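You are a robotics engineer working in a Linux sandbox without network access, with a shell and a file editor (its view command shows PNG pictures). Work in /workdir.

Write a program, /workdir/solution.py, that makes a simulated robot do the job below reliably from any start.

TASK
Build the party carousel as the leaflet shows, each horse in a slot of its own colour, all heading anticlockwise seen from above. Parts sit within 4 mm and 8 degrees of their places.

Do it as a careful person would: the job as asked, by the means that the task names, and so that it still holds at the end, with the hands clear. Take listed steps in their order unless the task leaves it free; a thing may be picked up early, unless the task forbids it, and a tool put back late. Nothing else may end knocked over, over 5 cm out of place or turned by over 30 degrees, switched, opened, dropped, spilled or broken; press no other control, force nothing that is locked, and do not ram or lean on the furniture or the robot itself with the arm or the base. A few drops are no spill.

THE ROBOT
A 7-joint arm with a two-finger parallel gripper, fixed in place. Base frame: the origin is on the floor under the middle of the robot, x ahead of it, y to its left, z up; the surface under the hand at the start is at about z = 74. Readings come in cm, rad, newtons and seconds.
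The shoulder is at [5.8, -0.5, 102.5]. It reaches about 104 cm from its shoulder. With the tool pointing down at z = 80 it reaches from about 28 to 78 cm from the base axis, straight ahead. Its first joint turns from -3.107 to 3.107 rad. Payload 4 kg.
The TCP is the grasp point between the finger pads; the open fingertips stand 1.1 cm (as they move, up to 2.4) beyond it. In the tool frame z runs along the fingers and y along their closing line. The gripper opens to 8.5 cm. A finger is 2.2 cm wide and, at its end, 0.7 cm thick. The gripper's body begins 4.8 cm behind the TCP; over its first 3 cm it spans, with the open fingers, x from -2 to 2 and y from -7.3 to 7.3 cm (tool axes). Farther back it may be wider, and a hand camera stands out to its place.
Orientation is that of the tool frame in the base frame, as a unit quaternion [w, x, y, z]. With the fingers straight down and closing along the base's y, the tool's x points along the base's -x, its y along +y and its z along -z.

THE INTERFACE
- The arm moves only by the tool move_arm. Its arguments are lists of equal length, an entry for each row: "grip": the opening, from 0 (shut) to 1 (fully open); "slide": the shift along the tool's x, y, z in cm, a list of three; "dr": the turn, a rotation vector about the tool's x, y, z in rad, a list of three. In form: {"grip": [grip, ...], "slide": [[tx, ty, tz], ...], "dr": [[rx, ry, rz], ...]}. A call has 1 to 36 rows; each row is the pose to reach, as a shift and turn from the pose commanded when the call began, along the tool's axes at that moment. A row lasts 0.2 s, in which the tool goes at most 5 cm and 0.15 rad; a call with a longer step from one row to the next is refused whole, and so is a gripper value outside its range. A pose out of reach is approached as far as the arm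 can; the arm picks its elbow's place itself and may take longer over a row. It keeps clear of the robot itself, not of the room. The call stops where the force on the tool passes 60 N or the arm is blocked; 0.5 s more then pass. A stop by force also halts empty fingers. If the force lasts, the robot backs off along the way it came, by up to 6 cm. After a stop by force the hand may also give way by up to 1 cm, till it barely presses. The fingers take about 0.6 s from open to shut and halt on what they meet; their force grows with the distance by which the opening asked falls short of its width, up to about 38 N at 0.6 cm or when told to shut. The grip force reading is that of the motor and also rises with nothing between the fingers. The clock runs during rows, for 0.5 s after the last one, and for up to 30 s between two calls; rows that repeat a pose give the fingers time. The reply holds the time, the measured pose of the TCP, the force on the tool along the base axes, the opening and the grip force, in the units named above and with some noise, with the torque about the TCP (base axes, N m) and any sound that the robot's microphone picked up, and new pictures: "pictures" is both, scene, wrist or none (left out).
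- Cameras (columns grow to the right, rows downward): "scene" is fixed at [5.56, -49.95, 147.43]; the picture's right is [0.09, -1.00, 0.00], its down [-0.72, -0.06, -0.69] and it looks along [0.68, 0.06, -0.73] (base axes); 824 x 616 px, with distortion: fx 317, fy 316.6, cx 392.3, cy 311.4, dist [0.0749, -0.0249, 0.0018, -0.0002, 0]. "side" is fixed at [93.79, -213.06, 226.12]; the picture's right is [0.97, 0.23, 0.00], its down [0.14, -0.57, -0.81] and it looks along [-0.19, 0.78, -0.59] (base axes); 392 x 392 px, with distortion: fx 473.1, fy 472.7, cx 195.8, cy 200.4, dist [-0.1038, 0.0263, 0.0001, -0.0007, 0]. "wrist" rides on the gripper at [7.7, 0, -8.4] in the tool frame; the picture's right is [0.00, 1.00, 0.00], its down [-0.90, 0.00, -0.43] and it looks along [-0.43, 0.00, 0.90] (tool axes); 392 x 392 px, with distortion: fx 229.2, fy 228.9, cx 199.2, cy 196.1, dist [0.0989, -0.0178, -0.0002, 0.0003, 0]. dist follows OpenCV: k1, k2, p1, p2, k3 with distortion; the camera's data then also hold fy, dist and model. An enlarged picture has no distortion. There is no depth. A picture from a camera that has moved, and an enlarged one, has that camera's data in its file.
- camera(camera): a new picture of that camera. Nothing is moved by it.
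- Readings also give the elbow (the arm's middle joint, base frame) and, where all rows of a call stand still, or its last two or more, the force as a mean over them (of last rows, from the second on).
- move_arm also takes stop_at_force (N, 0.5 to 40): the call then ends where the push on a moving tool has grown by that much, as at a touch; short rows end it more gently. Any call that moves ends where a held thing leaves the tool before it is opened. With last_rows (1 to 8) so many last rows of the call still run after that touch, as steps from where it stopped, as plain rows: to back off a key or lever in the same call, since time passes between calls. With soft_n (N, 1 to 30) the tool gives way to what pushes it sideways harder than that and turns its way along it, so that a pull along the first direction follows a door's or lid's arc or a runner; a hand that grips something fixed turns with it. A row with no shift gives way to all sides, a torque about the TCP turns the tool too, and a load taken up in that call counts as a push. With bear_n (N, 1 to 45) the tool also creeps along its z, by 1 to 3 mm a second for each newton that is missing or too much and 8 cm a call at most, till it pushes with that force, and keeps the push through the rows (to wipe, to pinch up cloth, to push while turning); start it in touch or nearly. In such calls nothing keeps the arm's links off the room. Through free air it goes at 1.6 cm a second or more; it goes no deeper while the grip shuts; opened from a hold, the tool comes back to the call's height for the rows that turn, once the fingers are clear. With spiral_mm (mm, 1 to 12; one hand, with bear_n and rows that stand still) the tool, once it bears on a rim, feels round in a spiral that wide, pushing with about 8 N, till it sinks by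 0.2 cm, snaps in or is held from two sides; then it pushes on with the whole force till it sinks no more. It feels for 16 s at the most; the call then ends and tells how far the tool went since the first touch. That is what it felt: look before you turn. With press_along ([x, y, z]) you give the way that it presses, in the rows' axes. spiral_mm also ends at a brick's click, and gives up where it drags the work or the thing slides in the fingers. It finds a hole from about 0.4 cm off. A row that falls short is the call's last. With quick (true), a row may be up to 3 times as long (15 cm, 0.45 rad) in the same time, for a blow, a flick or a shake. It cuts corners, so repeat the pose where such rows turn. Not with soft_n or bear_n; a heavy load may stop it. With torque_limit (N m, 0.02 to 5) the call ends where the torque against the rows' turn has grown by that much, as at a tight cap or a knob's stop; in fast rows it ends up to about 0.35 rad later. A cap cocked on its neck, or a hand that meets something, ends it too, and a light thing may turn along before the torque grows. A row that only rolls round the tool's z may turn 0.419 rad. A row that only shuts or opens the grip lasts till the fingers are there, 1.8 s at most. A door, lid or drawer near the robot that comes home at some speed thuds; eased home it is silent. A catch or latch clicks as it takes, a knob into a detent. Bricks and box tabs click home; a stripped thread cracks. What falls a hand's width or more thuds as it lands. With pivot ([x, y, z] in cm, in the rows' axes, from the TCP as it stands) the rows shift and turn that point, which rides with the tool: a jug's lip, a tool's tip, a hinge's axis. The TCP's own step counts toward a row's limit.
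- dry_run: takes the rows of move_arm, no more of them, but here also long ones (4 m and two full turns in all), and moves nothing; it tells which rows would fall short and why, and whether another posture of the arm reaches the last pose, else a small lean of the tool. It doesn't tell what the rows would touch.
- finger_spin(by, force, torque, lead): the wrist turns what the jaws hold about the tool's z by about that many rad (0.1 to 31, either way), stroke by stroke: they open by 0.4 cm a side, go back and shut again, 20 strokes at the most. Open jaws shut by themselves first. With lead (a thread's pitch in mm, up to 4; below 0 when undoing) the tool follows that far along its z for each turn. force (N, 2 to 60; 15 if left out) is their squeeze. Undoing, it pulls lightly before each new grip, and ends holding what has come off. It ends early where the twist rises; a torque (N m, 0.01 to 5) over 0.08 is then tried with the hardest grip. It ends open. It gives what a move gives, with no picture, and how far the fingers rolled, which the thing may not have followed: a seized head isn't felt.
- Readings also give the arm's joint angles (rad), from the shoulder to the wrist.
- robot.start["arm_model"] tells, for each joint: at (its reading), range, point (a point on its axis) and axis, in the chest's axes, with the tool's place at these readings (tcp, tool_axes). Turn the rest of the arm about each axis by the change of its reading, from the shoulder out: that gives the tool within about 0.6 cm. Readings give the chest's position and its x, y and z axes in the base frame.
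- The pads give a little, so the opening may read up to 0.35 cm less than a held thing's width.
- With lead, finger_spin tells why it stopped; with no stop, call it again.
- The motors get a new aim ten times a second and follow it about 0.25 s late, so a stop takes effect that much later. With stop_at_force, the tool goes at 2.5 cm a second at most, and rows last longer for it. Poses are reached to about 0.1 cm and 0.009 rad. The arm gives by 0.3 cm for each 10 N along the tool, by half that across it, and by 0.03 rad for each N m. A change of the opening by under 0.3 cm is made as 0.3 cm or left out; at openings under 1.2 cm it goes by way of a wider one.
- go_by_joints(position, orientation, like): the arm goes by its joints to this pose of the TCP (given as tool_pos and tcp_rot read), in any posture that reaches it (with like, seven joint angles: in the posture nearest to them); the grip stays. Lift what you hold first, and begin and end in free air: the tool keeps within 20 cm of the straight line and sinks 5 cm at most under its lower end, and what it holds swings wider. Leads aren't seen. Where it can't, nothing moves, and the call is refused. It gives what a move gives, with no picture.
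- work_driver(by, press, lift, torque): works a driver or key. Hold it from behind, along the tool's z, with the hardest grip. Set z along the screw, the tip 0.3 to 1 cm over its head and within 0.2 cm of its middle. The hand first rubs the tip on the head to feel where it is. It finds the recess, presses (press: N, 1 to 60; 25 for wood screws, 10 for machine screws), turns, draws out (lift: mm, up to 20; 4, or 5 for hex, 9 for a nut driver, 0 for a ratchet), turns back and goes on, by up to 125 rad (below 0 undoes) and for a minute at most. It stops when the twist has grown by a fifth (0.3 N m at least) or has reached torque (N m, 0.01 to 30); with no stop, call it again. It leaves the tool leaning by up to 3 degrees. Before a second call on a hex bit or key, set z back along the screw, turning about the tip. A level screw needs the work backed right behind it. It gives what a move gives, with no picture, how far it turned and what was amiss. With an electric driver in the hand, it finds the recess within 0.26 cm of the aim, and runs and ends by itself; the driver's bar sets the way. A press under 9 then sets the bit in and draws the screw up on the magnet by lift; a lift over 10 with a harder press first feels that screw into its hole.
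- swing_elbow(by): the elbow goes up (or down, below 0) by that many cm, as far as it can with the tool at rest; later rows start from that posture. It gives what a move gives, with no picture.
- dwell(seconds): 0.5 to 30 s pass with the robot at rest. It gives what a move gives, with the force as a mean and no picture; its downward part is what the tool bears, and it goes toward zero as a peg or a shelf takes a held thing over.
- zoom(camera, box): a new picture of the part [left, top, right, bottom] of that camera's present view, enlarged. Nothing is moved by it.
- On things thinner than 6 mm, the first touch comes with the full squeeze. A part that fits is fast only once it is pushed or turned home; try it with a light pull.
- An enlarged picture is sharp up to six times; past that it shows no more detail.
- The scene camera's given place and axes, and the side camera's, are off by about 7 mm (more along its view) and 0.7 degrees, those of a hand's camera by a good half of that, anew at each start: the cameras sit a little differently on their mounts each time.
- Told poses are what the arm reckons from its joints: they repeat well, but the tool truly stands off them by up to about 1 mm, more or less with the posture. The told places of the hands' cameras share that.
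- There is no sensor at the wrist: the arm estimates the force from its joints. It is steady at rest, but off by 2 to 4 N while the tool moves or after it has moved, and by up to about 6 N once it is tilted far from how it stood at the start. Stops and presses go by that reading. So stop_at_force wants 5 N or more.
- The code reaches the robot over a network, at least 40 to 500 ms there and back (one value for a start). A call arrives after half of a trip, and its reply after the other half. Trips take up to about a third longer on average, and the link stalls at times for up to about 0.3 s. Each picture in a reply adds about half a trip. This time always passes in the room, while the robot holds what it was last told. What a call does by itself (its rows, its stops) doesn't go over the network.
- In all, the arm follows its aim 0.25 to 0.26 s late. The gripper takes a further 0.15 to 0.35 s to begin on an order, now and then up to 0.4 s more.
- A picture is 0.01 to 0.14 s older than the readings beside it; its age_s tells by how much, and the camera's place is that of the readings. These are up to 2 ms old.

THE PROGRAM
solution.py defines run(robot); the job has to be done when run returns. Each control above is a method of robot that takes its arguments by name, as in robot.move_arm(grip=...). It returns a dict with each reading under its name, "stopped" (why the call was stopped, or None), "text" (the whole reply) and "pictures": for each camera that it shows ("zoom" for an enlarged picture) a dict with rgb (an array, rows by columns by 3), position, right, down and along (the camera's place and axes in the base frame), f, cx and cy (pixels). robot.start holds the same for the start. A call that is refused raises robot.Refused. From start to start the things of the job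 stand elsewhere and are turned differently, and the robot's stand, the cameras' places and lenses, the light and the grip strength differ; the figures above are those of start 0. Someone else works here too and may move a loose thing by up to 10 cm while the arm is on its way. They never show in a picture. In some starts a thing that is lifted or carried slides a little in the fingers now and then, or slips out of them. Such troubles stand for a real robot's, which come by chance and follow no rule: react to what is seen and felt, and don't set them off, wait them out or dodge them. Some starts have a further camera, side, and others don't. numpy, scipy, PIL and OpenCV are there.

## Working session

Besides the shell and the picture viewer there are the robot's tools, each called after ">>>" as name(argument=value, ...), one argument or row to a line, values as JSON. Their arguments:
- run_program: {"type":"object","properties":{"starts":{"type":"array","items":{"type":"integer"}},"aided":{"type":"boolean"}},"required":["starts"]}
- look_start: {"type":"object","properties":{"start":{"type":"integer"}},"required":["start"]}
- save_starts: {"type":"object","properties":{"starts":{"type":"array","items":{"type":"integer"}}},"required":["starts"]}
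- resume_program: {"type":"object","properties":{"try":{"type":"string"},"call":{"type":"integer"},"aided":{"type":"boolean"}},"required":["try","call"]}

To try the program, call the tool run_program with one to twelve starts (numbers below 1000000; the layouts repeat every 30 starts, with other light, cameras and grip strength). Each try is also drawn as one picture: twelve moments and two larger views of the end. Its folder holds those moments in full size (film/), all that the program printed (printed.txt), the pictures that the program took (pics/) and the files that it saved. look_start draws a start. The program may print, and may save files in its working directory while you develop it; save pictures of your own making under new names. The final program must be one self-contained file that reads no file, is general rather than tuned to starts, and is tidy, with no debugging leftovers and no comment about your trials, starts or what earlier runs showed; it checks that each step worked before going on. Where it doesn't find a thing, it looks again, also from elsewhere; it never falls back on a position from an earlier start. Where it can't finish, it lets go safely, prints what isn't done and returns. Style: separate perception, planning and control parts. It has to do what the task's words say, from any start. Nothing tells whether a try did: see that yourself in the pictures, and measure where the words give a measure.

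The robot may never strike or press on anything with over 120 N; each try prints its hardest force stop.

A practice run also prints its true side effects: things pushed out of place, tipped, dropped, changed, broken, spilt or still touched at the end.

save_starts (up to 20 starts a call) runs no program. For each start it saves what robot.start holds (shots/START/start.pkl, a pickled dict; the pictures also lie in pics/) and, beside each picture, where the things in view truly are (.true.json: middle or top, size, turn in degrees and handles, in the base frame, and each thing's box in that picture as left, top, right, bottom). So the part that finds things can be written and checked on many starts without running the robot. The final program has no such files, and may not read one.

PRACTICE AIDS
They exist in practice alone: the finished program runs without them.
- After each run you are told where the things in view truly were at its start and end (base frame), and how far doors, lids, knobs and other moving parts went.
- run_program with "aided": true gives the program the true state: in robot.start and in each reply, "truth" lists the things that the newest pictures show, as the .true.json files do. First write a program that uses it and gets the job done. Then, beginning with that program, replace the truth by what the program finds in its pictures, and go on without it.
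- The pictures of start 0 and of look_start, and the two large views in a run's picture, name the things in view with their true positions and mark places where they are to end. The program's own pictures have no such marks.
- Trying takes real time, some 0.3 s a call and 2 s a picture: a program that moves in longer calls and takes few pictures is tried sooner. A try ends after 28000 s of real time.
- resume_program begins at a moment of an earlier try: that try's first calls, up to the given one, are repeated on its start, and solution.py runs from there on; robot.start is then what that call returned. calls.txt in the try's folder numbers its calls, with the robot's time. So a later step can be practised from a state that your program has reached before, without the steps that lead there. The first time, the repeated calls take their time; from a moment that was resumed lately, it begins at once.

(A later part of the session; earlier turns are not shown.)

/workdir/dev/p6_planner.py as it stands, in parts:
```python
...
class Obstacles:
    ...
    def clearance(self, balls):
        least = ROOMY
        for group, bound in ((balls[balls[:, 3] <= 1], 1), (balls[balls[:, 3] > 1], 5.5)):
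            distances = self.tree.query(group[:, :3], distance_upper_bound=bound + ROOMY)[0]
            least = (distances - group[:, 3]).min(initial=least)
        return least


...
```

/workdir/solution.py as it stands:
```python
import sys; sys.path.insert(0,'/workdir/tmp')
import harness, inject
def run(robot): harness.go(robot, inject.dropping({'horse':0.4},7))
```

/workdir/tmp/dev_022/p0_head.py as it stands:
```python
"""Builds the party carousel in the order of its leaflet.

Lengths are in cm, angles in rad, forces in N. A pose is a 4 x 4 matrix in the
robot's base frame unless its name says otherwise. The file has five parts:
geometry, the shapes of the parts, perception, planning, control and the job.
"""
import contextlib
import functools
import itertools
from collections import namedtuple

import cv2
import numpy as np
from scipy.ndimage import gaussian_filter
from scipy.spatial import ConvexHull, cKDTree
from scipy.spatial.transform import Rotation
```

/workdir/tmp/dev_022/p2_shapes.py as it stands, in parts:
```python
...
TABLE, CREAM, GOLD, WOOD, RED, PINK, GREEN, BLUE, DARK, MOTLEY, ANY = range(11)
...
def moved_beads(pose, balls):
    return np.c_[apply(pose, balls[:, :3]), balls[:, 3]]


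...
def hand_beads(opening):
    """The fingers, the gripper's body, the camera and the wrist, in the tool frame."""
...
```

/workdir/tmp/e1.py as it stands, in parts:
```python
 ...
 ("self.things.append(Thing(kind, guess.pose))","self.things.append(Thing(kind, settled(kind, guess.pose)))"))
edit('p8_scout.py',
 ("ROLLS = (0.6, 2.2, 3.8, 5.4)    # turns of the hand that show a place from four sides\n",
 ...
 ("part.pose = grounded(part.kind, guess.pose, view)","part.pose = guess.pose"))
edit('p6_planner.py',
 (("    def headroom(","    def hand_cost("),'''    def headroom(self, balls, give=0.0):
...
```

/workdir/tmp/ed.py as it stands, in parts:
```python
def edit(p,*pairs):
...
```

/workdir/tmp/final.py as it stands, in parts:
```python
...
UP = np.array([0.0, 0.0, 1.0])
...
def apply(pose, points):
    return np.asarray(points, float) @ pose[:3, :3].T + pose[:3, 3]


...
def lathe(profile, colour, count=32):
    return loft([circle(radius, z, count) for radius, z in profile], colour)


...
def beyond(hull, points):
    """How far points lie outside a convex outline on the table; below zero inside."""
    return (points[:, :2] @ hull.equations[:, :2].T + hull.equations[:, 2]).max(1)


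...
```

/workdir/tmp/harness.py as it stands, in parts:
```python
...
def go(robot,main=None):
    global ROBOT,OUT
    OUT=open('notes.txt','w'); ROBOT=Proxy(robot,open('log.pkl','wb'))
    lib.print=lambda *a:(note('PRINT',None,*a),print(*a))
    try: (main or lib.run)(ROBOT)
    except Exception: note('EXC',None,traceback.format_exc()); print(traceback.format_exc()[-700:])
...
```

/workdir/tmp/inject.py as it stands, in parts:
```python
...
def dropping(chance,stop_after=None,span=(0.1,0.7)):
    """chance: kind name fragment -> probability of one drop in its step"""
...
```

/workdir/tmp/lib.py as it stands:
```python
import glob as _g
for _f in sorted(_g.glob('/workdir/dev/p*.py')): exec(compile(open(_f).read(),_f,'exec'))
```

```bash
cd /workdir; cat dev/p9_job.py; cat tmp/harness.py tmp/inject.py tmp/build.py
```

```text
# =============================================================================
# The job: taking parts and seating them
# =============================================================================

GOES = 12    # attempts at one step

# Where to try a part that meets the rim of its seat: shifts along x and y, and a turn.
FEELERS = [(0, 0, 0), (0, 0, 0), (0.13, 0, 0.05), (-0.13, 0, -0.05), (0, 0.13, 0.1), (0, -0.13, -0.1)]

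# By how much a part may have swung between the pads.
SWINGS = [-0.48, -0.32, -0.16, -0.08, 0.08, 0.16, 0.32, 0.48]


def centred(hold, grasp):
    """A part's pose in the tool frame once the pads have drawn it into line with the planned grasp."""
    planned = inverse(grasp.tool)
    swing = turn_vector(hold[:3, :3] @ planned[:3, :3].T)[1]
    pinch = np.array([0, 0, fingertip(grasp.hold.width) - 0.8])
    shift = (apply(hold @ grasp.tool, pinch) - pinch) * [1, 0, 1]
    return nudged(planned, np.array([*shift, 0, swing, 0]), pinch)


def overlap(grasp):
    """How far a part could slide along its axis before its hold leaves the pads."""
    tips = apply(grasp.tool, oblong(1.1, 0, fingertip(grasp.hold.width)))
    return min(grasp.hold.high - tips[:, 2].min() - 0.1, 2.3)


class Builder:
    """Takes one part after another and puts it into its seat."""

    def __init__(self, robot):
        self.arm = Arm(robot)
        self.kinematics = self.arm.kinematics
        self.cameras = Cameras(robot, self.arm)
        self.tabletop = Tabletop()
        self.scout = Scout(self.arm, self.cameras, self.tabletop)
        self.held = self.grasp = self.first_grasp = self.origin = None
        self.fitted = {}

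    def planner(self, handled):
        return Planner(self.kinematics, self.tabletop, handled)

    def loose(self, kind):
        """The parts of a kind that are not on the carousel yet, those nearest to the shoulder first."""
        parts = [thing for thing in self.tabletop.of_kind(kind) if thing.root.kind is not BASE]
        return sorted(parts, key=lambda thing: np.linalg.norm(thing.middle - self.kinematics.shoulder))

    def approach(self, part, goal):
        """Brings the open hand before a part and has a close look. Gives the grasp to take it by, or None."""
        grasp = None
        for looks in range(4):
            grasp = self.planner(part).choose_grasp(part, self.arm.aim, goal)
            if grasp is None:
                break
            before = backed_off(part.pose @ grasp.tool)
            self.arm.grip = grasp.opening
            if looks and close(self.arm.aim, before):
                break
            self.scout.go(before)
            self.arm.lift_elbow()
            self.scout.confirm(part)
        return grasp

    def take(self, part, grasp):
        """Closes the fingers on a part that the hand stands before, and lifts it clear."""
        tool, width = part.pose @ grasp.tool, grasp.hold.width
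        tolerance = 0.06 * (grasp.opening - width)
        self.arm.steer(backed_off(tool, 4.5), 2 * tolerance)
        if not self.scout.still_there(part):
            self.arm.move(backed_off(self.arm.aim, 3))
            raise Setback(f"the {part.kind.name} has moved")
        tool = part.pose @ grasp.tool
        part.shunned.append(tool)
        part.handled = True
        if not self.arm.feel(self.arm.biased(tool), 0.5, 8):
            self.arm.move(backed_off(self.arm.aim))
            raise Setback(f"the fingers met something beside the {part.kind.name}")
        self.arm.steer(tool, tolerance)
        hold = inverse(self.arm.pose) @ part.pose
        self.arm.set_grip(0)
        NOTE("grip", part, self.arm.opening, part.pose, tool)
        self.held, self.grasp, self.origin = part, grasp._replace(tool=inverse(centred(hold, grasp))), part.pose
        self.first_grasp = self.grasp
        if isinstance(grasp.hold, Pinch) and self.arm.opening > max(0.5 * width, 0.45):
            self.grasp = self.grasp._replace(hold=grasp.hold._replace(width=self.arm.opening))
        elif not width - 0.35 < self.arm.opening < width + 0.25:
            self.let_go()
            self.tabletop.forget(part)
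            raise Setback(f"the fingers did not close properly on the {part.kind.name}")
        lift = 2.0 if part.support is None else 3.0
        part.support, part.clarity, part.extent, part.shunned = None, 0.0, 0, []
        self.arm.feel(shifted(self.arm.aim, UP * lift), 0.5, 20)
        self.check_hold()

    def pick_up(self, part, goal):
        """Takes a part, if it can be so held that it can go to a goal. Tells whether it can."""
        grasp = self.approach(part, goal)
        if grasp:
            self.take(part, grasp)
        return grasp is not None

    def fetch(self, kind, goal):
        """Gets a part of a kind into the hand, so held that it can go to its goal; one that was begun with first."""
        for handled in (True, False):
            parts = [part for part in self.loose(kind) if part.handled == handled]
            if any(self.pick_up(part, goal) for part in parts):
                return
            for part in parts:
                for detour in self.planner(part).detours(part, self.arm.aim, goal):
                    if self.pick_up(part, detour):
                        NOTE("detour", part, detour.rough, detour.support and detour.support.kind.name, self.grasp.hold.width, tilt_of(part.pose @ self.grasp.tool))
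                        self.leave_at(detour)
                        raise Setback(f"the {kind.name} first had to be put where it can be taken")
        for part in self.loose(kind):
            part.handled = True
            self.tabletop.forget(part)
        raise Setback(f"no {kind.name} can be taken")

    def let_go(self):
        self.arm.set_grip(self.grasp.opening)
        self.held = None
        self.arm.move(backed_off(self.arm.aim), 1.5)

    def check_hold(self):
        """Notes where the held part is now, or that it has left the fingers."""
        part = self.held
        part.pose = self.arm.pose @ inverse(self.grasp.tool)
        if self.arm.opening < self.grasp.hold.width - 0.4:
            NOTE("dropped", part, part.pose, self.arm.opening)
            self.held = None
            self.tabletop.forget(part)
            raise Setback(f"the {part.kind.name} slipped out of the fingers")

    def carry(self, pose):
        """Brings the held part to a pose."""
        skin = apply(inverse(self.grasp.tool), self.held.kind.skin)
        load = np.c_[skin, np.full(len(skin), 0.2)][::len(skin) // 300 + 1]
        legs = self.planner(self.held).route(self.arm.aim, pose @ self.grasp.tool, self.grasp.hold.width, load)
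        if legs is None:
            raise Setback(f"no clear way for the {self.held.kind.name}")
        try:
            self.arm.travel(legs, 3.0)
        finally:
            self.check_hold()

    def measure(self, support):
        """Fits the held part and what it is to go on to views that show both."""
        tabletop, part, tool = self.tabletop, self.held, self.arm.pose
        self.check_hold()
        wrist, *aside = views = [self.cameras.shoot("wrist"), *self.cameras.close_up("scene", part.pose[:3, 3], 11)]
        mounts = [view.loosen(0.3) for view in aside]
        if support and part.kind in (DECK, CANOPY):
            support = support.support
        members, fits = tabletop.borne_by(support) if support else [], []
        for used, swings in (([wrist], [0]), ([wrist], SWINGS), (views, [-0.05, 0.05])):
            pose = slipped_pose(used, part.kind, part.pose, tool, overlap(self.grasp), swings, tabletop.bodies([part]))
            guesses = [held_guess(part.kind, pose, tool, self.grasp.hold.closings is None)]
            guesses += [seated_guess(tabletop.whole(support))] if support else []
            fit(views, guesses, tabletop.bodies([part, *members]), (0.35, 0.2, 0.1, 0.05), mounts, 400)
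            fits.append((guesses[0].agreement - 0.08 * bool(fits), guesses))
            if guesses[0].agreement > 0.42:
                break
        held, *under = max(fits, key=lambda one: one[0])[1]
        NOTE("measure", part, held, *under, (held.pose - part.pose)[:3, 3], gap(held.pose, part.pose)[1] * 57.3)
        if held.agreement < 0.25:
            raise Setback(f"the {part.kind.name} could not be made out in the hand")
        self.grasp, part.pose = self.grasp._replace(tool=inverse(held.pose) @ tool), held.pose
        for guess in under:
            if guess.agreement > 0.25:
                tabletop.relocate(support, guess.pose)
            elif guess.count > 60:
                self.scout.follow(support.root, [wrist, self.cameras.shoot("scene")])

    def find_hole(self):
        """Shows the post's underside to the scene camera and notes how its square hole is turned."""
        showings = self.planner(self.held).showings(self.grasp, self.arm.aim, self.cameras.first["scene"])
        for tool in itertools.islice(showings, 4):
            self.carry(tool @ inverse(self.grasp.tool))
            for view in self.cameras.close_up("scene", self.held.pose[:3, 3], 5):
                guess = held_guess(POST, self.held.pose, self.arm.pose, True)
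                fit([view], [guess], [], (1.5, 0.8, 0.4, 0.2, 0.1, 0.05), [view.loosen(0.6)])
                angle, plainness = hole_turn(view, guess.pose)
                NOTE("hole", self.held, guess, angle * 57.3, plainness)
                if guess.agreement > 0.3 and plainness > 0.4:
                    self.grasp = self.grasp._replace(tool=frame(yaw=-angle) @ self.grasp.tool)
                    return
        raise Setback("the hole under the post could not be made out")

    def hover(self, goal):
        """Brings the held part over its goal and sees how it lies in the fingers. Gives the option to put it at."""
        part = self.held
        for looks in range(4):
            choice = self.planner(part).choose_place(self.grasp, self.arm.aim, goal, leeway=0.4)
            if choice is None:
                break
            over = shifted(goal.place(choice[0]), UP * (goal.depth + HOVER))
            if looks and close(part.pose, over):
                return choice[0]
            self.carry(over)
            self.arm.lift_elbow()
            self.measure(goal.support)
        raise Setback(f"no room for the hand where the {part.kind.name} is to go")

    def lower(self, goal, option):
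        """Lines the held part up and lowers it home, feeling for the way in where it meets a rim."""
        part = self.held
        for x, y, yaw in FEELERS:
            self.arm.steer(shifted(goal.place(option), UP * (goal.depth + 0.5)) @ self.grasp.tool, 0.15)
            self.measure(goal.support)
            place = goal.place(option) @ frame((x, y, 0), yaw=yaw * (part.kind is POST))
            over = shifted(place, UP * (goal.depth + 0.25))
            self.arm.steer(over @ self.grasp.tool, 0.04, inverse(self.grasp.tool)[:3, 3])
            NOTE("before", part, place, self.arm.pose @ inverse(self.grasp.tool))
            slid = (self.arm.pose @ (inverse(self.first_grasp.tool) - inverse(self.grasp.tool)))[2, 3]
            self.arm.feel(shifted(self.arm.aim, -UP * (goal.depth + 0.4 + max(slid, 0))), 0.2, 8)
            self.check_hold()
            NOTE("after", part, place, part.pose)
            if part.pose[2, 3] - place[2, 3] < np.clip(0.4 * goal.depth, 0.35, 0.55):
                return
            self.arm.move(shifted(self.arm.aim, UP * (over[2, 3] + 0.35 - part.pose[2, 3])), 0.5)
        raise Setback(f"the {part.kind.name} does not go home")

    def deliver(self, goal):
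        """Puts the held part at a goal, lets go and checks how it sits. Gives the part."""
        part, option = self.held, self.hover(goal)
        self.lower(goal, option)
        part.pose = goal.place(option)
        self.let_go()
        if not self.scout.check_placed(part, goal.support):
            raise Setback(f"the {part.kind.name} does not sit properly")
        return part

    def set_down(self):
        """Lowers the held part onto whatever lies below it, and lets go."""
        part, fingers = self.held, moved_beads(self.arm.pose, hand_beads(self.grasp.hold.width))
        lowest = min(part.skin[:, 2].min() + 0.5, (fingers[:, 2] - fingers[:, 3]).min() - 0.15)
        self.arm.feel(shifted(self.arm.aim, UP * (TABLE_TOP - lowest)), 0.5, 6)
        self.check_hold()
        self.let_go()
        self.tabletop.forget(part)

    def leave_at(self, goal):
        """Leaves the held part at a goal; at a rough one, to rest as it will."""
        if not goal.rough:
            self.deliver(goal)
            return
        choice = self.planner(self.held).choose_place(self.grasp, self.arm.aim, goal, leeway=0.4)
        if choice:
            self.carry(shifted(choice[0], UP * HOVER))
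        self.set_down()

    def put_aside(self):
        """Gets rid of the held part: at a safe place, or failing that on whatever lies below it."""
        planner = self.planner(self.held)
        goals = [] if isinstance(self.grasp.hold, Pinch) else planner.refuges(self.held, self.origin)
        for goal in goals + planner.dump(self.held):
            with contextlib.suppress(Setback):
                self.leave_at(goal)
            if self.held is None:
                return
        with contextlib.suppress(Setback):
            self.set_down()

    def persist(self, step):
        """Has several goes at a step, if need be, with the hand free at the start of each."""
        for _ in range(GOES):
            try:
                return step()
            except (Setback, self.arm.robot.Refused) as setback:
                print(f"Setback: {setback}.")
                if self.held:
                    self.put_aside()
        raise Impasse("too many setbacks in one step")

    def open_steps(self):
        return [step for step in range(len(STEPS)) if self.fitted.get(step) not in self.tabletop.things]

    def advance(self):
        """Does the first of the leaflet's steps that is still open."""
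        self.scout.find_lost()
        step = self.open_steps()[0]
        kind, support, seat = STEPS[step]
        goal = seat_goal(kind, self.tabletop.of_kind(support)[0], seat)
        if not self.loose(kind):
            self.scout.find(Thing(kind, goal.support.pose))
        if not self.loose(kind):
            raise Impasse(f"no {kind.name} is to be found")
        for part in self.loose(kind):
            if any(alike(kind, part.pose, goal.place(option), 0.3, 0.12) for option, _ in goal.options):
                part.support, self.fitted[step] = goal.support, part
                NOTE("adopted", part)
                return
        self.fetch(kind, goal)
        if kind is POST:
            self.find_hole()
        self.fitted[step] = self.deliver(goal)

    def withdraw(self):
        """Takes the hand up and away from the carousel."""
        above = shifted(self.arm.aim, UP * max(LOOKOUT_HEIGHT - self.arm.aim[2, 3], 3))
        self.arm.feel(self.kinematics.within_reach(above, 0.5), 1.5, 15)

    def build(self):
        """Goes through the leaflet. Gives the steps that are not done."""
        try:
            self.persist(self.scout.survey)
            NOTE("stock", None, *[kind.name for kind in self.tabletop.lacking()])
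            while self.open_steps():
                self.persist(self.advance)
        except (Impasse, self.arm.robot.Refused) as reason:
            print(f"Giving up: {reason}.")
        with contextlib.suppress(self.arm.robot.Refused):
            self.withdraw()
        return [STEPS[step] for step in self.open_steps()]


def run(robot):
    undone = Builder(robot).build()
    if undone:
        print("Not done:", ", ".join(f"{kind.name} on the {support.name}" for kind, support, _ in undone) + ".")
    else:
        print("The carousel is built.")
"""dev harness: logs calls, prints notes"""
import sys,pickle,time,traceback; sys.path.insert(0,'/workdir/tmp')
import lib
from lib import *
np.set_printoptions(precision=2,suppress=True,linewidth=200)
class Proxy:
    def __init__(s,robot,logf):
        s._r=robot; s.start=robot.start; s.Refused=robot.Refused; s._f=logf; s.n=0; s.last=robot.start; s.truth={}
        pickle.dump(('start',{},robot.start),logf)
    def __getattr__(s,name):
        def call(**kw):
            r=getattr(s._r,name)(**kw); s.n+=1
            pickle.dump((name,kw,r),s._f); s._f.flush()
            if 'tool_pos' in r: s.last=r
            if r.get('stopped'): note('STOP',None,str(r['stopped'])[:90],np.array(r['force']))
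            return r
        return call
ROBOT=None; OUT=None
def fmt(x):
    if isinstance(x,Guess): return '<%.2f n%d %s>'%(x.agreement,x.count,(x.amounts@x.freedoms*[1,1,1,57.3,57.3,57.3]).round(2) if len(x.amounts) else '')
    if isinstance(x,np.ndarray) and x.shape==(4,4): return '%s%s'%(x[:3,3].round(2),(turn_vector(x[:3,:3])*57.3).round(1))
    if isinstance(x,(float,np.floating)): return '%.2f'%x
    return str(x)
def note(tag,thing,*a):
    OUT.write(' '.join(['#%d t%.0f c%.0f'%(ROBOT.n,ROBOT.last['t'],time.process_time()),tag,thing.kind.name if thing else '']+[fmt(x) for x in a])+'\n'); OUT.flush()
lib.NOTE=note
def go(robot,main=None):
    global ROBOT,OUT
    OUT=open('notes.txt','w'); ROBOT=Proxy(robot,open('log.pkl','wb'))
    lib.print=lambda *a:(note('PRINT',None,*a),print(*a))
    try: (main or lib.run)(ROBOT)
    except Exception: note('EXC',None,traceback.format_exc()); print(traceback.format_exc()[-700:])
def dump_state(B,tag):
    from replay import snap
    S=snap(B); S['handled']=[t.handled for t in B.tabletop.things]; S['fitted']={k:(B.tabletop.things.index(t) if t in B.tabletop.things else None) for k,t in B.fitted.items()}
    pickle.dump(S,open('state_%d_%s.pkl'%(S['n'],tag),'wb'))
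_advance=Builder.advance
def advance(B):
    try: return _advance(B)
    except Setback: dump_state(B,'setback'); raise
Builder.advance=advance
"""practice only: makes a carried part fall, to exercise the recovery"""
import harness,lib,os,time
from lib import *
rng=np.random.default_rng([os.getpid(),int(time.time()*1e3)%100000])
ARMED=[None]
def install(proxy_cls=harness.Proxy):
    def move_arm(s,**kw):
        raw=s.__getattr__('move_arm'); n=len(kw['grip'])
        if ARMED[0] is None or n<6: return raw(**kw)
        k=int(np.clip(ARMED[0]*n,2,n-4)); ARMED[0]=None
        w=s.last['opening']; m=min(k+4,n)
        kw=dict(grip=[0.0]*k+[min((w+0.7)/8.5,1)]*(m-k),slide=kw['slide'][:m],dr=kw['dr'][:m])
        raw(**kw); z=[[0,0,0]]*3
        r=dict(raw(grip=[0.0]*3,slide=z,dr=z)); r['stopped']='the held thing left the tool'
        harness.note('INJECT',None,k,n); return r
    proxy_cls.move_arm=move_arm
def dropping(chance,stop_after=None,span=(0.1,0.7)):
    """chance: kind name fragment -> probability of one drop in its step"""
    def main(robot):
        install(); tried=set(); hover=Builder.hover
        def armed(B,goal):
            step=B.open_steps()[0]
            if step not in tried:
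                tried.add(step)
                if rng.random()<max([p for n,p in chance.items() if n in B.held.kind.name],default=0): ARMED[0]=rng.uniform(*span)
            try: return hover(B,goal)
            finally: ARMED[0]=None
        Builder.hover=armed
        if stop_after: del STEPS[stop_after:]
        lib.run(robot)
    return main
"""joins the parts into one file, without the NOTE lines"""
import glob,re,sys
src=''.join(open(f).read() for f in sorted(glob.glob('/workdir/dev/p*.py')))
src=re.sub(r'^ *NOTE\(.*\n','',src,flags=re.M); src=re.sub(r'\n{4,}','\n\n\n',src)
compile(src,'s','exec'); open(sys.argv[1] if len(sys.argv)>1 else '/workdir/solution.py','w').write(src)
print(len(src.split('\n')),'lines; long:',[i+1 for i,l in enumerate(src.split('\n')) if len(l)>120])
```

```bash
cd /workdir; python3 tmp/build.py tmp/final.py; cat > tmp/unused.py <<'EOF'
import ast,sys,collections
src=open('/workdir/tmp/final.py').read(); tree=ast.parse(src)
loads=collections.Counter()
for n in ast.walk(tree):
    if isinstance(n,ast.Name) and isinstance(n.ctx,ast.Load): loads[n.id]+=1
    if isinstance(n,ast.Attribute) and isinstance(n.ctx,ast.Load): loads[n.attr]+=1
    if isinstance(n,ast.keyword) and n.arg: loads['kw:'+n.arg]+=1
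for n in ast.walk(tree):
    if isinstance(n,(ast.FunctionDef,ast.ClassDef)) and not loads[n.name] and not n.name.startswith('__'): print('unused def',n.name,n.lineno)
    if isinstance(n,ast.Attribute) and isinstance(n.ctx,ast.Store) and not loads[n.attr]: print('unused attr',n.attr,n.lineno)
    if isinstance(n,(ast.Import,ast.ImportFrom)):
        for a in n.names:
            if not loads[(a.asname or a.name)]: print('unused import',a.name)
for n in tree.body:
    if isinstance(n,ast.Assign):
        for t in ast.walk(n):
            if isinstance(t,ast.Name) and isinstance(t.ctx,ast.Store) and not loads[t.id]: print('unused global',t.id,t.lineno)
for f in ast.walk(tree):
    if isinstance(f,ast.FunctionDef):
        st={x.id for x in ast.walk(f) if isinstance(x,ast.Name) and isinstance(x.ctx,ast.Store)}|{a.arg for a in f.args.args}
        ld={x.id for x in ast.walk(f) if isinstance(x,ast.Name) and isinstance(x.ctx,ast.Load)}
        for v in st-ld-{'_','self'}: print('unused local',f.name,v,f.lineno)
EOF
python3 tmp/unused.py; awk 'length>120 {print NR": "$0}' tmp/final.py
```

```text
2280 lines; long: [304, 1435, 1481, 1520, 1737]
unused def run 2274
304:     lathe([(0, 0), (0.48, 0), (0.58, 0.2), (0.58, 1.19), (0.9, 1.19), (0.9, 2.6), (0.25, 2.6), (0.25, 6), (0, 6)], GOLD),
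1435:         if slack < 0 or cost >= allowance or self.obstacles.clearance(moved_beads(tool, hand_beads(grasp.opening))) < 0.12:
1481:                  + 0.05 * np.linalg.norm(spots - thing.middle, axis=1) + 0.4 * np.maximum(beyond(self.fence, spots), -20)
1520:             foot = apply(unturned, thing.kind.mesh.centre) * [1, 1, 0] + UP * apply(unturned, thing.kind.skin)[:, 2].min()
1737:         """A list with a view from a lookout, or from as much higher as there is room; empty if there is no way there."""
```

```bash
cd /workdir; cat > tmp/e9.py <<'EOF'
import sys; sys.path.insert(0,'/workdir/tmp')
from ed import edit
edit('p0_head.py',('''robot's base frame unless its name says otherwise. The file has five parts:
geometry, the shapes of the parts, perception, planning, control and the job.''','''robot's base frame unless its name says otherwise. The sections of the file:
geometry, the shapes of the parts, perception, planning, control and the job.'''))
edit('p2_shapes.py',('''    lathe([(0, 0), (0.48, 0), (0.58, 0.2), (0.58, 1.19), (0.9, 1.19), (0.9, 2.6), (0.25, 2.6), (0.25, 6), (0, 6)], GOLD),
''','''    lathe([(0, 0), (0.48, 0), (0.58, 0.2), (0.58, 1.19), (0.9, 1.19), (0.9, 2.6), (0.25, 2.6), (0.25, 6), (0, 6)],
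          GOLD),
'''))
edit('p6_planner.py',('''        if slack < 0 or cost >= allowance or self.obstacles.clearance(moved_beads(tool, hand_beads(grasp.opening))) < 0.12:
            return np.inf
''','''        hand = moved_beads(tool, hand_beads(grasp.opening))
        if slack < 0 or cost >= allowance or self.obstacles.clearance(hand) < 0.12:
            return np.inf
'''),('''                 + 0.05 * np.linalg.norm(spots - thing.middle, axis=1) + 0.4 * np.maximum(beyond(self.fence, spots), -20)
                 + np.maximum(beyond(self.tabletop.edge, spots), -15))
''','''                 + 0.05 * np.linalg.norm(spots - thing.middle, axis=1)
                 + 0.4 * np.maximum(beyond(self.fence, spots), -20)
                 + np.maximum(beyond(self.tabletop.edge, spots), -15))
'''),('''            foot = apply(unturned, thing.kind.mesh.centre) * [1, 1, 0] + UP * apply(unturned, thing.kind.skin)[:, 2].min()
''','''            lowest = apply(unturned, thing.kind.skin)[:, 2].min()
            foot = apply(unturned, thing.kind.mesh.centre) * [1, 1, 0] + UP * lowest
'''))
edit('p8_scout.py',('''"""A list with a view from a lookout, or from as much higher as there is room; empty if there is no way there."""''','''"""A list with a view from a lookout, or from as much higher as there is room; empty if there is no way."""'''))
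EOF
python3 tmp/e9.py; python3 tmp/build.py tmp/final.py; cat tmp/n.py; cat tmp/dev_solution.py
```

```text
2284 lines; long: []
"""summary of the notes of a run: only what is unusual"""
import sys,glob,re
for d in sorted(glob.glob('/workdir/runs/%s*'%sys.argv[1])):
    try: L=open(d+'/notes.txt').read().split('\n')
    except FileNotFoundError: continue
    print('==',d.split('/')[-1],'seated',sum(' seated ' in l for l in L),'lowerings',sum(' before ' in l for l in L),[l for l in L if l.startswith('#')][-1].split(' ')[:3])
    for l in L:
        a=[float(x) for x in re.findall(r'<(\d\.\d\d) n',l)]; w=l.split(' ')
        if len(w)<4 or not l.startswith('#'): continue
        odd=w[3] in('INJECT','lead','stray','detour','adopted','STOP','gone','found','PRINT','EXC','dropped') or (w[3]=='stock' and len(l.split())>4) or (a and a[0]<0.42)
        if w[3]=='follow' and int(w[0][1:])>30: odd=True
        if w[3]=='measure':
            v=[float(x) for x in re.findall(r'\[([^\]]*)\]',l)[-1].split()]
            odd|=max(map(abs,v[:3]))>0.35 or float(w[-1])>4 or (len(a)>1 and a[1]<0.35)
        l=l.replace('the force on the tool changed by as much as was asked; the commanded','force').replace(' 0. 0. 0.]',']')
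        if odd: print('  ',re.sub(r' +',' ',l)[:200])
import sys; sys.path.insert(0,'/workdir/tmp')
import harness
def run(robot): harness.go(robot)
```

```bash
cd /workdir; cat > solution.py <<'EOF'
import sys; sys.path.insert(0,'/workdir/tmp')
import harness, inject
def run(robot): harness.go(robot, inject.dropping({'jar':0.3,'column':0.4,'deck':0.4,'post':0.4,'canopy':0.4,'flag':0.4}))
EOF
```

```text
(no output)
```

>>> run_program(
  starts=[120,121,122,123,124,125],
  aided=true,
)

```text
start 120: the program ran to its end; ended at 1924 s after 757 calls; force stops 0; side effects: none; picture: runs/024_start120/film.png
truly, at the start (base frame, cm): carousel base middle [44.0, -25.0, 75.8], turned -90.0 degrees; pink horse middle [39.5, 3.4, 79.6], turned -96.0 degrees; blue horse middle [34.2, 13.0, 79.6], turned -96.0 degrees; green horse middle [32.2, -4.9, 79.6], turned -96.0 degrees; pink horse middle [38.5, -5.6, 79.6], turned -96.0 degrees; blue horse middle [40.5, 12.3, 79.6], turned -96.0 degrees; green horse middle [33.2, 4.1, 79.6], turned -96.0 degrees; striped column middle [66.8, -40.6, 81.0], turned -111.0 degrees; carousel deck middle [41.5, -51.7, 74.9], turned -12.0 degrees; favour jar middle [66.6, 9.7, 76.1], turned -79.0 degrees; favour jar middle [50.2, 8.2, 76.1], turned -167.0 degrees; favour jar middle [64.6, -18.3, 76.1], turned -119.0 degrees; favour jar middle [58.1, 10.2, 76.1], turned 172.0 degrees; upper post middle [67.0, -61.5, 77.4], turned -114.0 degrees; striped canopy middle [56.7, -4.8, 76.2], turned 92.0 degrees; carousel flag middle [62.1, -26.5, 77.0], turned 104.0 degrees
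truly, at the end (base frame, cm): carousel base middle [44.0, -25.0, 75.8], turned -90.0 degrees; pink horse middle [44.0, -32.4, 80.4], turned 0.0 degrees; blue horse middle [37.6, -21.3, 80.4], turned -120.0 degrees; green horse middle [37.6, -28.7, 80.4], turned -60.0 degrees; pink horse middle [44.0, -17.6, 80.4], turned -180.0 degrees; blue horse middle [50.4, -28.7, 80.4], turned 60.0 degrees; green horse middle [50.4, -21.3, 80.4], turned 120.0 degrees; striped column middle [44.0, -25.0, 82.8], turned -89.0 degrees; carousel deck middle [44.1, -25.0, 86.8], turned 0.0 degrees; favour jar middle [39.4, -29.5, 88.4], turned -122.0 degrees; favour jar middle [39.5, -20.5, 88.4], turned 92.0 degrees; favour jar middle [48.6, -20.5, 88.4], turned -128.0 degrees; favour jar middle [48.5, -29.6, 88.4], turned 125.0 degrees; upper post middle [44.1, -25.0, 91.2], turned 1.0 degrees; striped canopy middle [44.1, -25.0, 94.2], turned 45.0 degrees; horse holder middle [36.3, 3.7, 75.2], turned -96.0 degrees
Setback: the column slipped out of the fingers.
Setback: no clear way for the column.
Setback: the jar slipped out of the fingers.
Setback: the jar slipped out of the fingers.
Setback: the post slipped out of the fingers.
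Setback: no flag can be taken.
Setback: no flag can be taken.
Setback: no flag can be taken.
Setback: no flag can be taken.
Setback: no flag can be taken.
Setback: no flag can be taken.
Setback: no flag can be taken.
Setback: no flag can be taken.
Setback: no flag can be taken.
Setback: no flag can be taken.
Setback: no flag can be taken.
Setback: no flag can be taken.
Giving up: too many setbacks in one step.
Not done: flag on the canopy.

start 121: the program ran to its end; ended at 677 s after 397 calls; force stops 0; side effects: none; picture: runs/024_start121/film.png
truly, at the start (base frame, cm): carousel base middle [44.5, 10.3, 75.8], turned -91.0 degrees; pink horse middle [41.6, 39.9, 79.6], turned -92.0 degrees; blue horse middle [35.6, 49.1, 79.6], turned -92.0 degrees; green horse middle [34.9, 31.1, 79.6], turned -92.0 degrees; pink horse middle [41.3, 30.9, 79.6], turned -92.0 degrees; blue horse middle [42.0, 48.9, 79.6], turned -92.0 degrees; green horse middle [35.2, 40.1, 79.6], turned -92.0 degrees; striped column middle [64.7, -4.5, 81.0], turned 63.0 degrees; carousel deck middle [41.1, -13.8, 74.9], turned -90.0 degrees; favour jar middle [63.8, 46.8, 76.1], turned -129.0 degrees; favour jar middle [51.5, 52.5, 76.1], turned 180.0 degrees; favour jar middle [68.5, 55.2, 76.1], turned -52.0 degrees; favour jar middle [53.4, 45.9, 76.1], turned 127.0 degrees; upper post middle [65.8, -29.5, 77.4], turned 146.0 degrees; striped canopy middle [60.6, 31.0, 76.2], turned -98.0 degrees; carousel flag middle [63.6, -19.8, 77.0], turned 112.0 degrees
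truly, at the end (base frame, cm): carousel base middle [44.5, 10.3, 75.8], turned -91.0 degrees; pink horse middle [44.4, 2.9, 80.4], turned -2.0 degrees; blue horse middle [38.2, 14.1, 80.4], turned -121.0 degrees; green horse middle [38.0, 6.7, 80.4], turned -62.0 degrees; pink horse middle [44.6, 17.7, 80.4], turned 179.0 degrees; blue horse middle [50.9, 6.4, 80.4], turned 58.0 degrees; green horse middle [51.0, 13.9, 80.4], turned 118.0 degrees; striped column middle [44.5, 10.3, 82.8], turned 89.0 degrees; carousel deck middle [44.6, 10.3, 86.8], turned -91.0 degrees; favour jar middle [40.1, 14.8, 88.4], turned -169.0 degrees; favour jar middle [40.0, 5.8, 88.4], turned 133.0 degrees; favour jar middle [49.0, 5.7, 88.4], turned -113.0 degrees; favour jar middle [49.0, 14.7, 88.4], turned 94.0 degrees; upper post middle [44.5, 10.2, 91.2], turned -1.0 degrees; striped canopy middle [44.5, 10.2, 94.2], turned -91.0 degrees; carousel flag middle [44.6, 11.1, 98.2], turned 89.0 degrees
Setback: the jar slipped out of the fingers.
The carousel is built.

start 122: the program ran to its end; ended at 1372 s after 715 calls; force stops 0; side effects: none; picture: runs/024_start122/film.png
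truly, at the start (base frame, cm): carousel base middle [44.0, 10.0, 75.8], turned -90.0 degrees; pink horse middle [39.6, 36.7, 79.6], turned -90.0 degrees; blue horse middle [33.2, 45.7, 79.6], turned -90.0 degrees; green horse middle [33.1, 27.7, 79.6], turned -90.0 degrees; pink horse middle [39.5, 27.7, 79.6], turned -90.0 degrees; blue horse middle [39.6, 45.7, 79.6], turned -90.0 degrees; green horse middle [33.2, 36.7, 79.6], turned -90.0 degrees; striped column middle [62.0, 5.6, 81.0], turned -52.0 degrees; carousel deck middle [40.7, -14.4, 74.9], turned -89.0 degrees; favour jar middle [47.6, 48.8, 76.1], turned -21.0 degrees; favour jar middle [64.5, 33.6, 76.1], turned -76.0 degrees; favour jar middle [42.5, 57.8, 76.1], turned 110.0 degrees; favour jar middle [61.7, 46.0, 76.1], turned -168.0 degrees; upper post middle [58.4, -32.4, 77.4], turned 121.0 degrees; striped canopy middle [53.9, 30.4, 76.2], turned -91.0 degrees; carousel flag middle [73.2, -5.7, 77.0], turned 75.0 degrees
truly, at the end (base frame, cm): carousel base middle [44.0, 10.0, 75.8], turned -90.0 degrees; pink horse middle [44.0, 2.9, 80.4], turned 0.0 degrees; blue horse middle [37.6, 13.7, 80.4], turned -120.0 degrees; green horse middle [37.6, 6.3, 80.4], turned -60.0 degrees; pink horse middle [44.0, 17.4, 80.4], turned -180.0 degrees; blue horse middle [50.4, 6.3, 80.4], turned 60.0 degrees; green horse middle [50.4, 13.7, 80.4], turned 120.0 degrees; striped column middle [44.0, 10.0, 82.8], turned 0.0 degrees; carousel deck middle [44.0, 10.0, 86.8], turned -90.0 degrees; favour jar middle [48.4, 14.5, 88.4], turned -52.0 degrees; favour jar middle [48.5, 5.4, 88.4], turned -108.0 degrees; favour jar middle [39.4, 14.5, 88.4], turned 79.0 degrees; favour jar middle [39.6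, 5.4, 88.4], turned 43.0 degrees; upper post middle [-2.9, -18.4, 6.4], turned 60.0 degrees; striped canopy middle [53.9, 30.4, 76.2], turned -91.0 degrees; carousel flag middle [73.2, -5.7, 77.0], turned 75.0 degrees
Setback: the column slipped out of the fingers.
Setback: the deck slipped out of the fingers.
Setback: the jar was not where it had been.
Setback: the jar slipped out of the fingers.
Setback: the post slipped out of the fingers.
Giving up: no post is to be found.
Not done: post on the column, canopy on the post, flag on the canopy.

start 123: the program ran to its end; ended at 920 s after 445 calls; force stops 0; side effects: none; picture: runs/024_start123/film.png
truly, at the start (base frame, cm): carousel base middle [41.5, -15.8, 75.8], turned 90.0 degrees; pink horse middle [38.9, 9.8, 79.6], turned -93.0 degrees; blue horse middle [33.0, 19.1, 79.6], turned -93.0 degrees; green horse middle [32.1, 1.1, 79.6], turned -93.0 degrees; pink horse middle [38.5, 0.8, 79.6], turned -93.0 degrees; blue horse middle [39.4, 18.8, 79.6], turned -93.0 degrees; green horse middle [32.6, 10.1, 79.6], turned -93.0 degrees; striped column middle [63.6, -20.1, 81.0], turned -170.0 degrees; carousel deck middle [47.3, -54.8, 74.9], turned -178.0 degrees; favour jar middle [65.8, 12.5, 76.1], turned 42.0 degrees; favour jar middle [37.6, 28.1, 76.1], turned 122.0 degrees; favour jar middle [58.9, -6.7, 76.1], turned -170.0 degrees; favour jar middle [53.6, 18.6, 76.1], turned -107.0 degrees; upper post middle [74.4, -38.7, 77.4], turned 43.0 degrees; striped canopy middle [54.3, 4.0, 76.2], turned -89.0 degrees; carousel flag middle [66.9, -35.6, 77.0], turned 8.0 degrees
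truly, at the end (base frame, cm): carousel base middle [41.5, -15.8, 75.8], turned 90.0 degrees; pink horse middle [41.5, -23.1, 80.4], turned 0.0 degrees; blue horse middle [35.1, -12.1, 80.4], turned -120.0 degrees; green horse middle [35.1, -19.5, 80.4], turned -60.0 degrees; pink horse middle [41.5, -8.4, 80.4], turned 180.0 degrees; blue horse middle [47.9, -19.5, 80.4], turned 60.0 degrees; green horse middle [47.9, -12.1, 80.4], turned 120.0 degrees; striped column middle [41.5, -15.8, 82.8], turned -180.0 degrees; carousel deck middle [41.5, -15.8, 86.8], turned -90.0 degrees; favour jar middle [46.0, -11.2, 88.4], turned 12.0 degrees; favour jar middle [37.0, -11.4, 88.4], turned 78.0 degrees; favour jar middle [37.1, -20.2, 88.4], turned -77.0 degrees; favour jar middle [46.0, -20.3, 88.4], turned -123.0 degrees; upper post middle [41.5, -15.7, 91.2], turned -180.0 degrees; striped canopy middle [41.5, -15.7, 94.2], turned -90.0 degrees; carousel flag middle [41.5, -14.8, 98.2], turned 90.0 degrees
Setback: the jar slipped out of the fingers.
Setback: the jar slipped out of the fingers.
Setback: the post was not where it had been.
Setback: the canopy slipped out of the fingers.
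The carousel is built.

start 124: the program ran to its end; ended at 762 s after 423 calls; force stops 0; side effects: none; picture: runs/024_start124/film.png
truly, at the start (base frame, cm): carousel base middle [48.8, 27.6, 75.8], turned -45.0 degrees; pink horse middle [26.2, 45.5, 79.6], turned -46.0 degrees; blue horse middle [15.4, 47.5, 79.6], turned -46.0 degrees; green horse middle [27.9, 34.5, 79.6], turned -46.0 degrees; pink horse middle [32.5, 39.0, 79.6], turned -46.0 degrees; blue horse middle [20.0, 51.9, 79.6], turned -46.0 degrees; green horse middle [21.6, 41.0, 79.6], turned -46.0 degrees; striped column middle [64.0, 36.3, 81.0], turned -160.0 degrees; carousel deck middle [62.1, 7.7, 74.9], turned -39.0 degrees; favour jar middle [33.2, 61.1, 76.1], turned 165.0 degrees; favour jar middle [26.4, 64.9, 76.1], turned -88.0 degrees; favour jar middle [11.9, 57.9, 76.1], turned -9.0 degrees; favour jar middle [27.6, 55.8, 76.1], turned 132.0 degrees; upper post middle [85.1, 27.3, 77.4], turned -56.0 degrees; striped canopy middle [41.0, 49.4, 76.2], turned -25.0 degrees; carousel flag middle [82.6, 12.2, 77.0], turned -1.0 degrees
truly, at the end (base frame, cm): carousel base middle [48.8, 27.6, 75.8], turned -45.0 degrees; pink horse middle [54.0, 22.4, 80.4], turned 44.0 degrees; blue horse middle [41.7, 25.6, 80.4], turned -75.0 degrees; green horse middle [46.8, 20.4, 80.4], turned -15.0 degrees; pink horse middle [43.6, 32.8, 80.4], turned -136.0 degrees; blue horse middle [55.9, 29.5, 80.4], turned 105.0 degrees; green horse middle [50.7, 35.0, 80.4], turned 165.0 degrees; striped column middle [48.7, 27.6, 82.8], turned -135.0 degrees; carousel deck middle [48.8, 27.6, 86.8], turned 45.0 degrees; favour jar middle [48.9, 21.3, 88.4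], turned 122.0 degrees; favour jar middle [48.8, 34.1, 88.4], turned -117.0 degrees; favour jar middle [42.4, 27.7, 88.4], turned -53.0 degrees; favour jar middle [55.2, 27.7, 88.4], turned 88.0 degrees; upper post middle [48.7, 27.5, 91.2], turned -135.0 degrees; striped canopy middle [48.7, 27.5, 94.2], turned -44.0 degrees; carousel flag middle [49.3, 26.9, 98.2], turned -44.0 degrees
Setback: the fingers did not close properly on the jar.
Setback: the canopy slipped out of the fingers.
The carousel is built.

start 125: the program ran to its end; ended at 925 s after 482 calls; force stops 0; side effects: none; picture: runs/024_start125/film.png
truly, at the start (base frame, cm): carousel base middle [58.1, 14.5, 75.8], turned -47.0 degrees; pink horse middle [37.3, 30.6, 79.6], turned -46.0 degrees; blue horse middle [26.4, 32.6, 79.6], turned -46.0 degrees; green horse middle [38.9, 19.6, 79.6], turned -46.0 degrees; pink horse middle [43.5, 24.1, 79.6], turned -46.0 degrees; blue horse middle [31.1, 37.0, 79.6], turned -46.0 degrees; green horse middle [32.7, 26.1, 79.6], turned -46.0 degrees; striped column middle [66.7, 36.3, 81.0], turned 69.0 degrees; carousel deck middle [75.0, -6.3, 74.9], turned -44.0 degrees; favour jar middle [26.2, 59.6, 76.1], turned 5.0 degrees; favour jar middle [37.4, 45.8, 76.1], turned 51.0 degrees; favour jar middle [31.5, 52.3, 76.1], turned 16.0 degrees; favour jar middle [40.9, 56.7, 76.1], turned -37.0 degrees; upper post middle [94.1, 9.3, 77.4], turned -95.0 degrees; striped canopy middle [51.7, 37.7, 76.2], turned -47.0 degrees; carousel flag middle [74.3, 21.9, 77.0], turned -113.0 degrees
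truly, at the end (base frame, cm): carousel base middle [58.1, 14.5, 75.8], turned -47.0 degrees; pink horse middle [53.3, 19.7, 80.4], turned -137.0 degrees; blue horse middle [50.9, 12.9, 80.4], turned -77.0 degrees; green horse middle [60.4, 21.5, 80.4], turned 163.0 degrees; pink horse middle [63.1, 9.0, 80.4], turned 43.0 degrees; blue horse middle [65.4, 16.0, 80.4], turned 103.0 degrees; green horse middle [55.9, 7.4, 80.4], turned -17.0 degrees; striped column middle [58.1, 14.5, 82.8], turned 43.0 degrees; carousel deck middle [58.1, 14.5, 86.8], turned -47.0 degrees; favour jar middle [51.8, 14.7, 88.4], turned 40.0 degrees; favour jar middle [58.4, 20.7, 88.4], turned 131.0 degrees; favour jar middle [57.9, 8.0, 88.4], turned -45.0 degrees; favour jar middle [64.5, 14.3, 88.4], turned -82.0 degrees; upper post middle [58.1, 14.5, 91.2], turned 43.0 degrees; striped canopy middle [58.1, 14.6, 94.2], turned -92.0 degrees; carousel flag middle [58.8, 14.0, 98.2], turned -47.0 degrees
Setback: the deck slipped out of the fingers.
Setback: the jar slipped out of the fingers.
Setback: the jar slipped out of the fingers.
Setback: the post slipped out of the fingers.
The carousel is built.
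```

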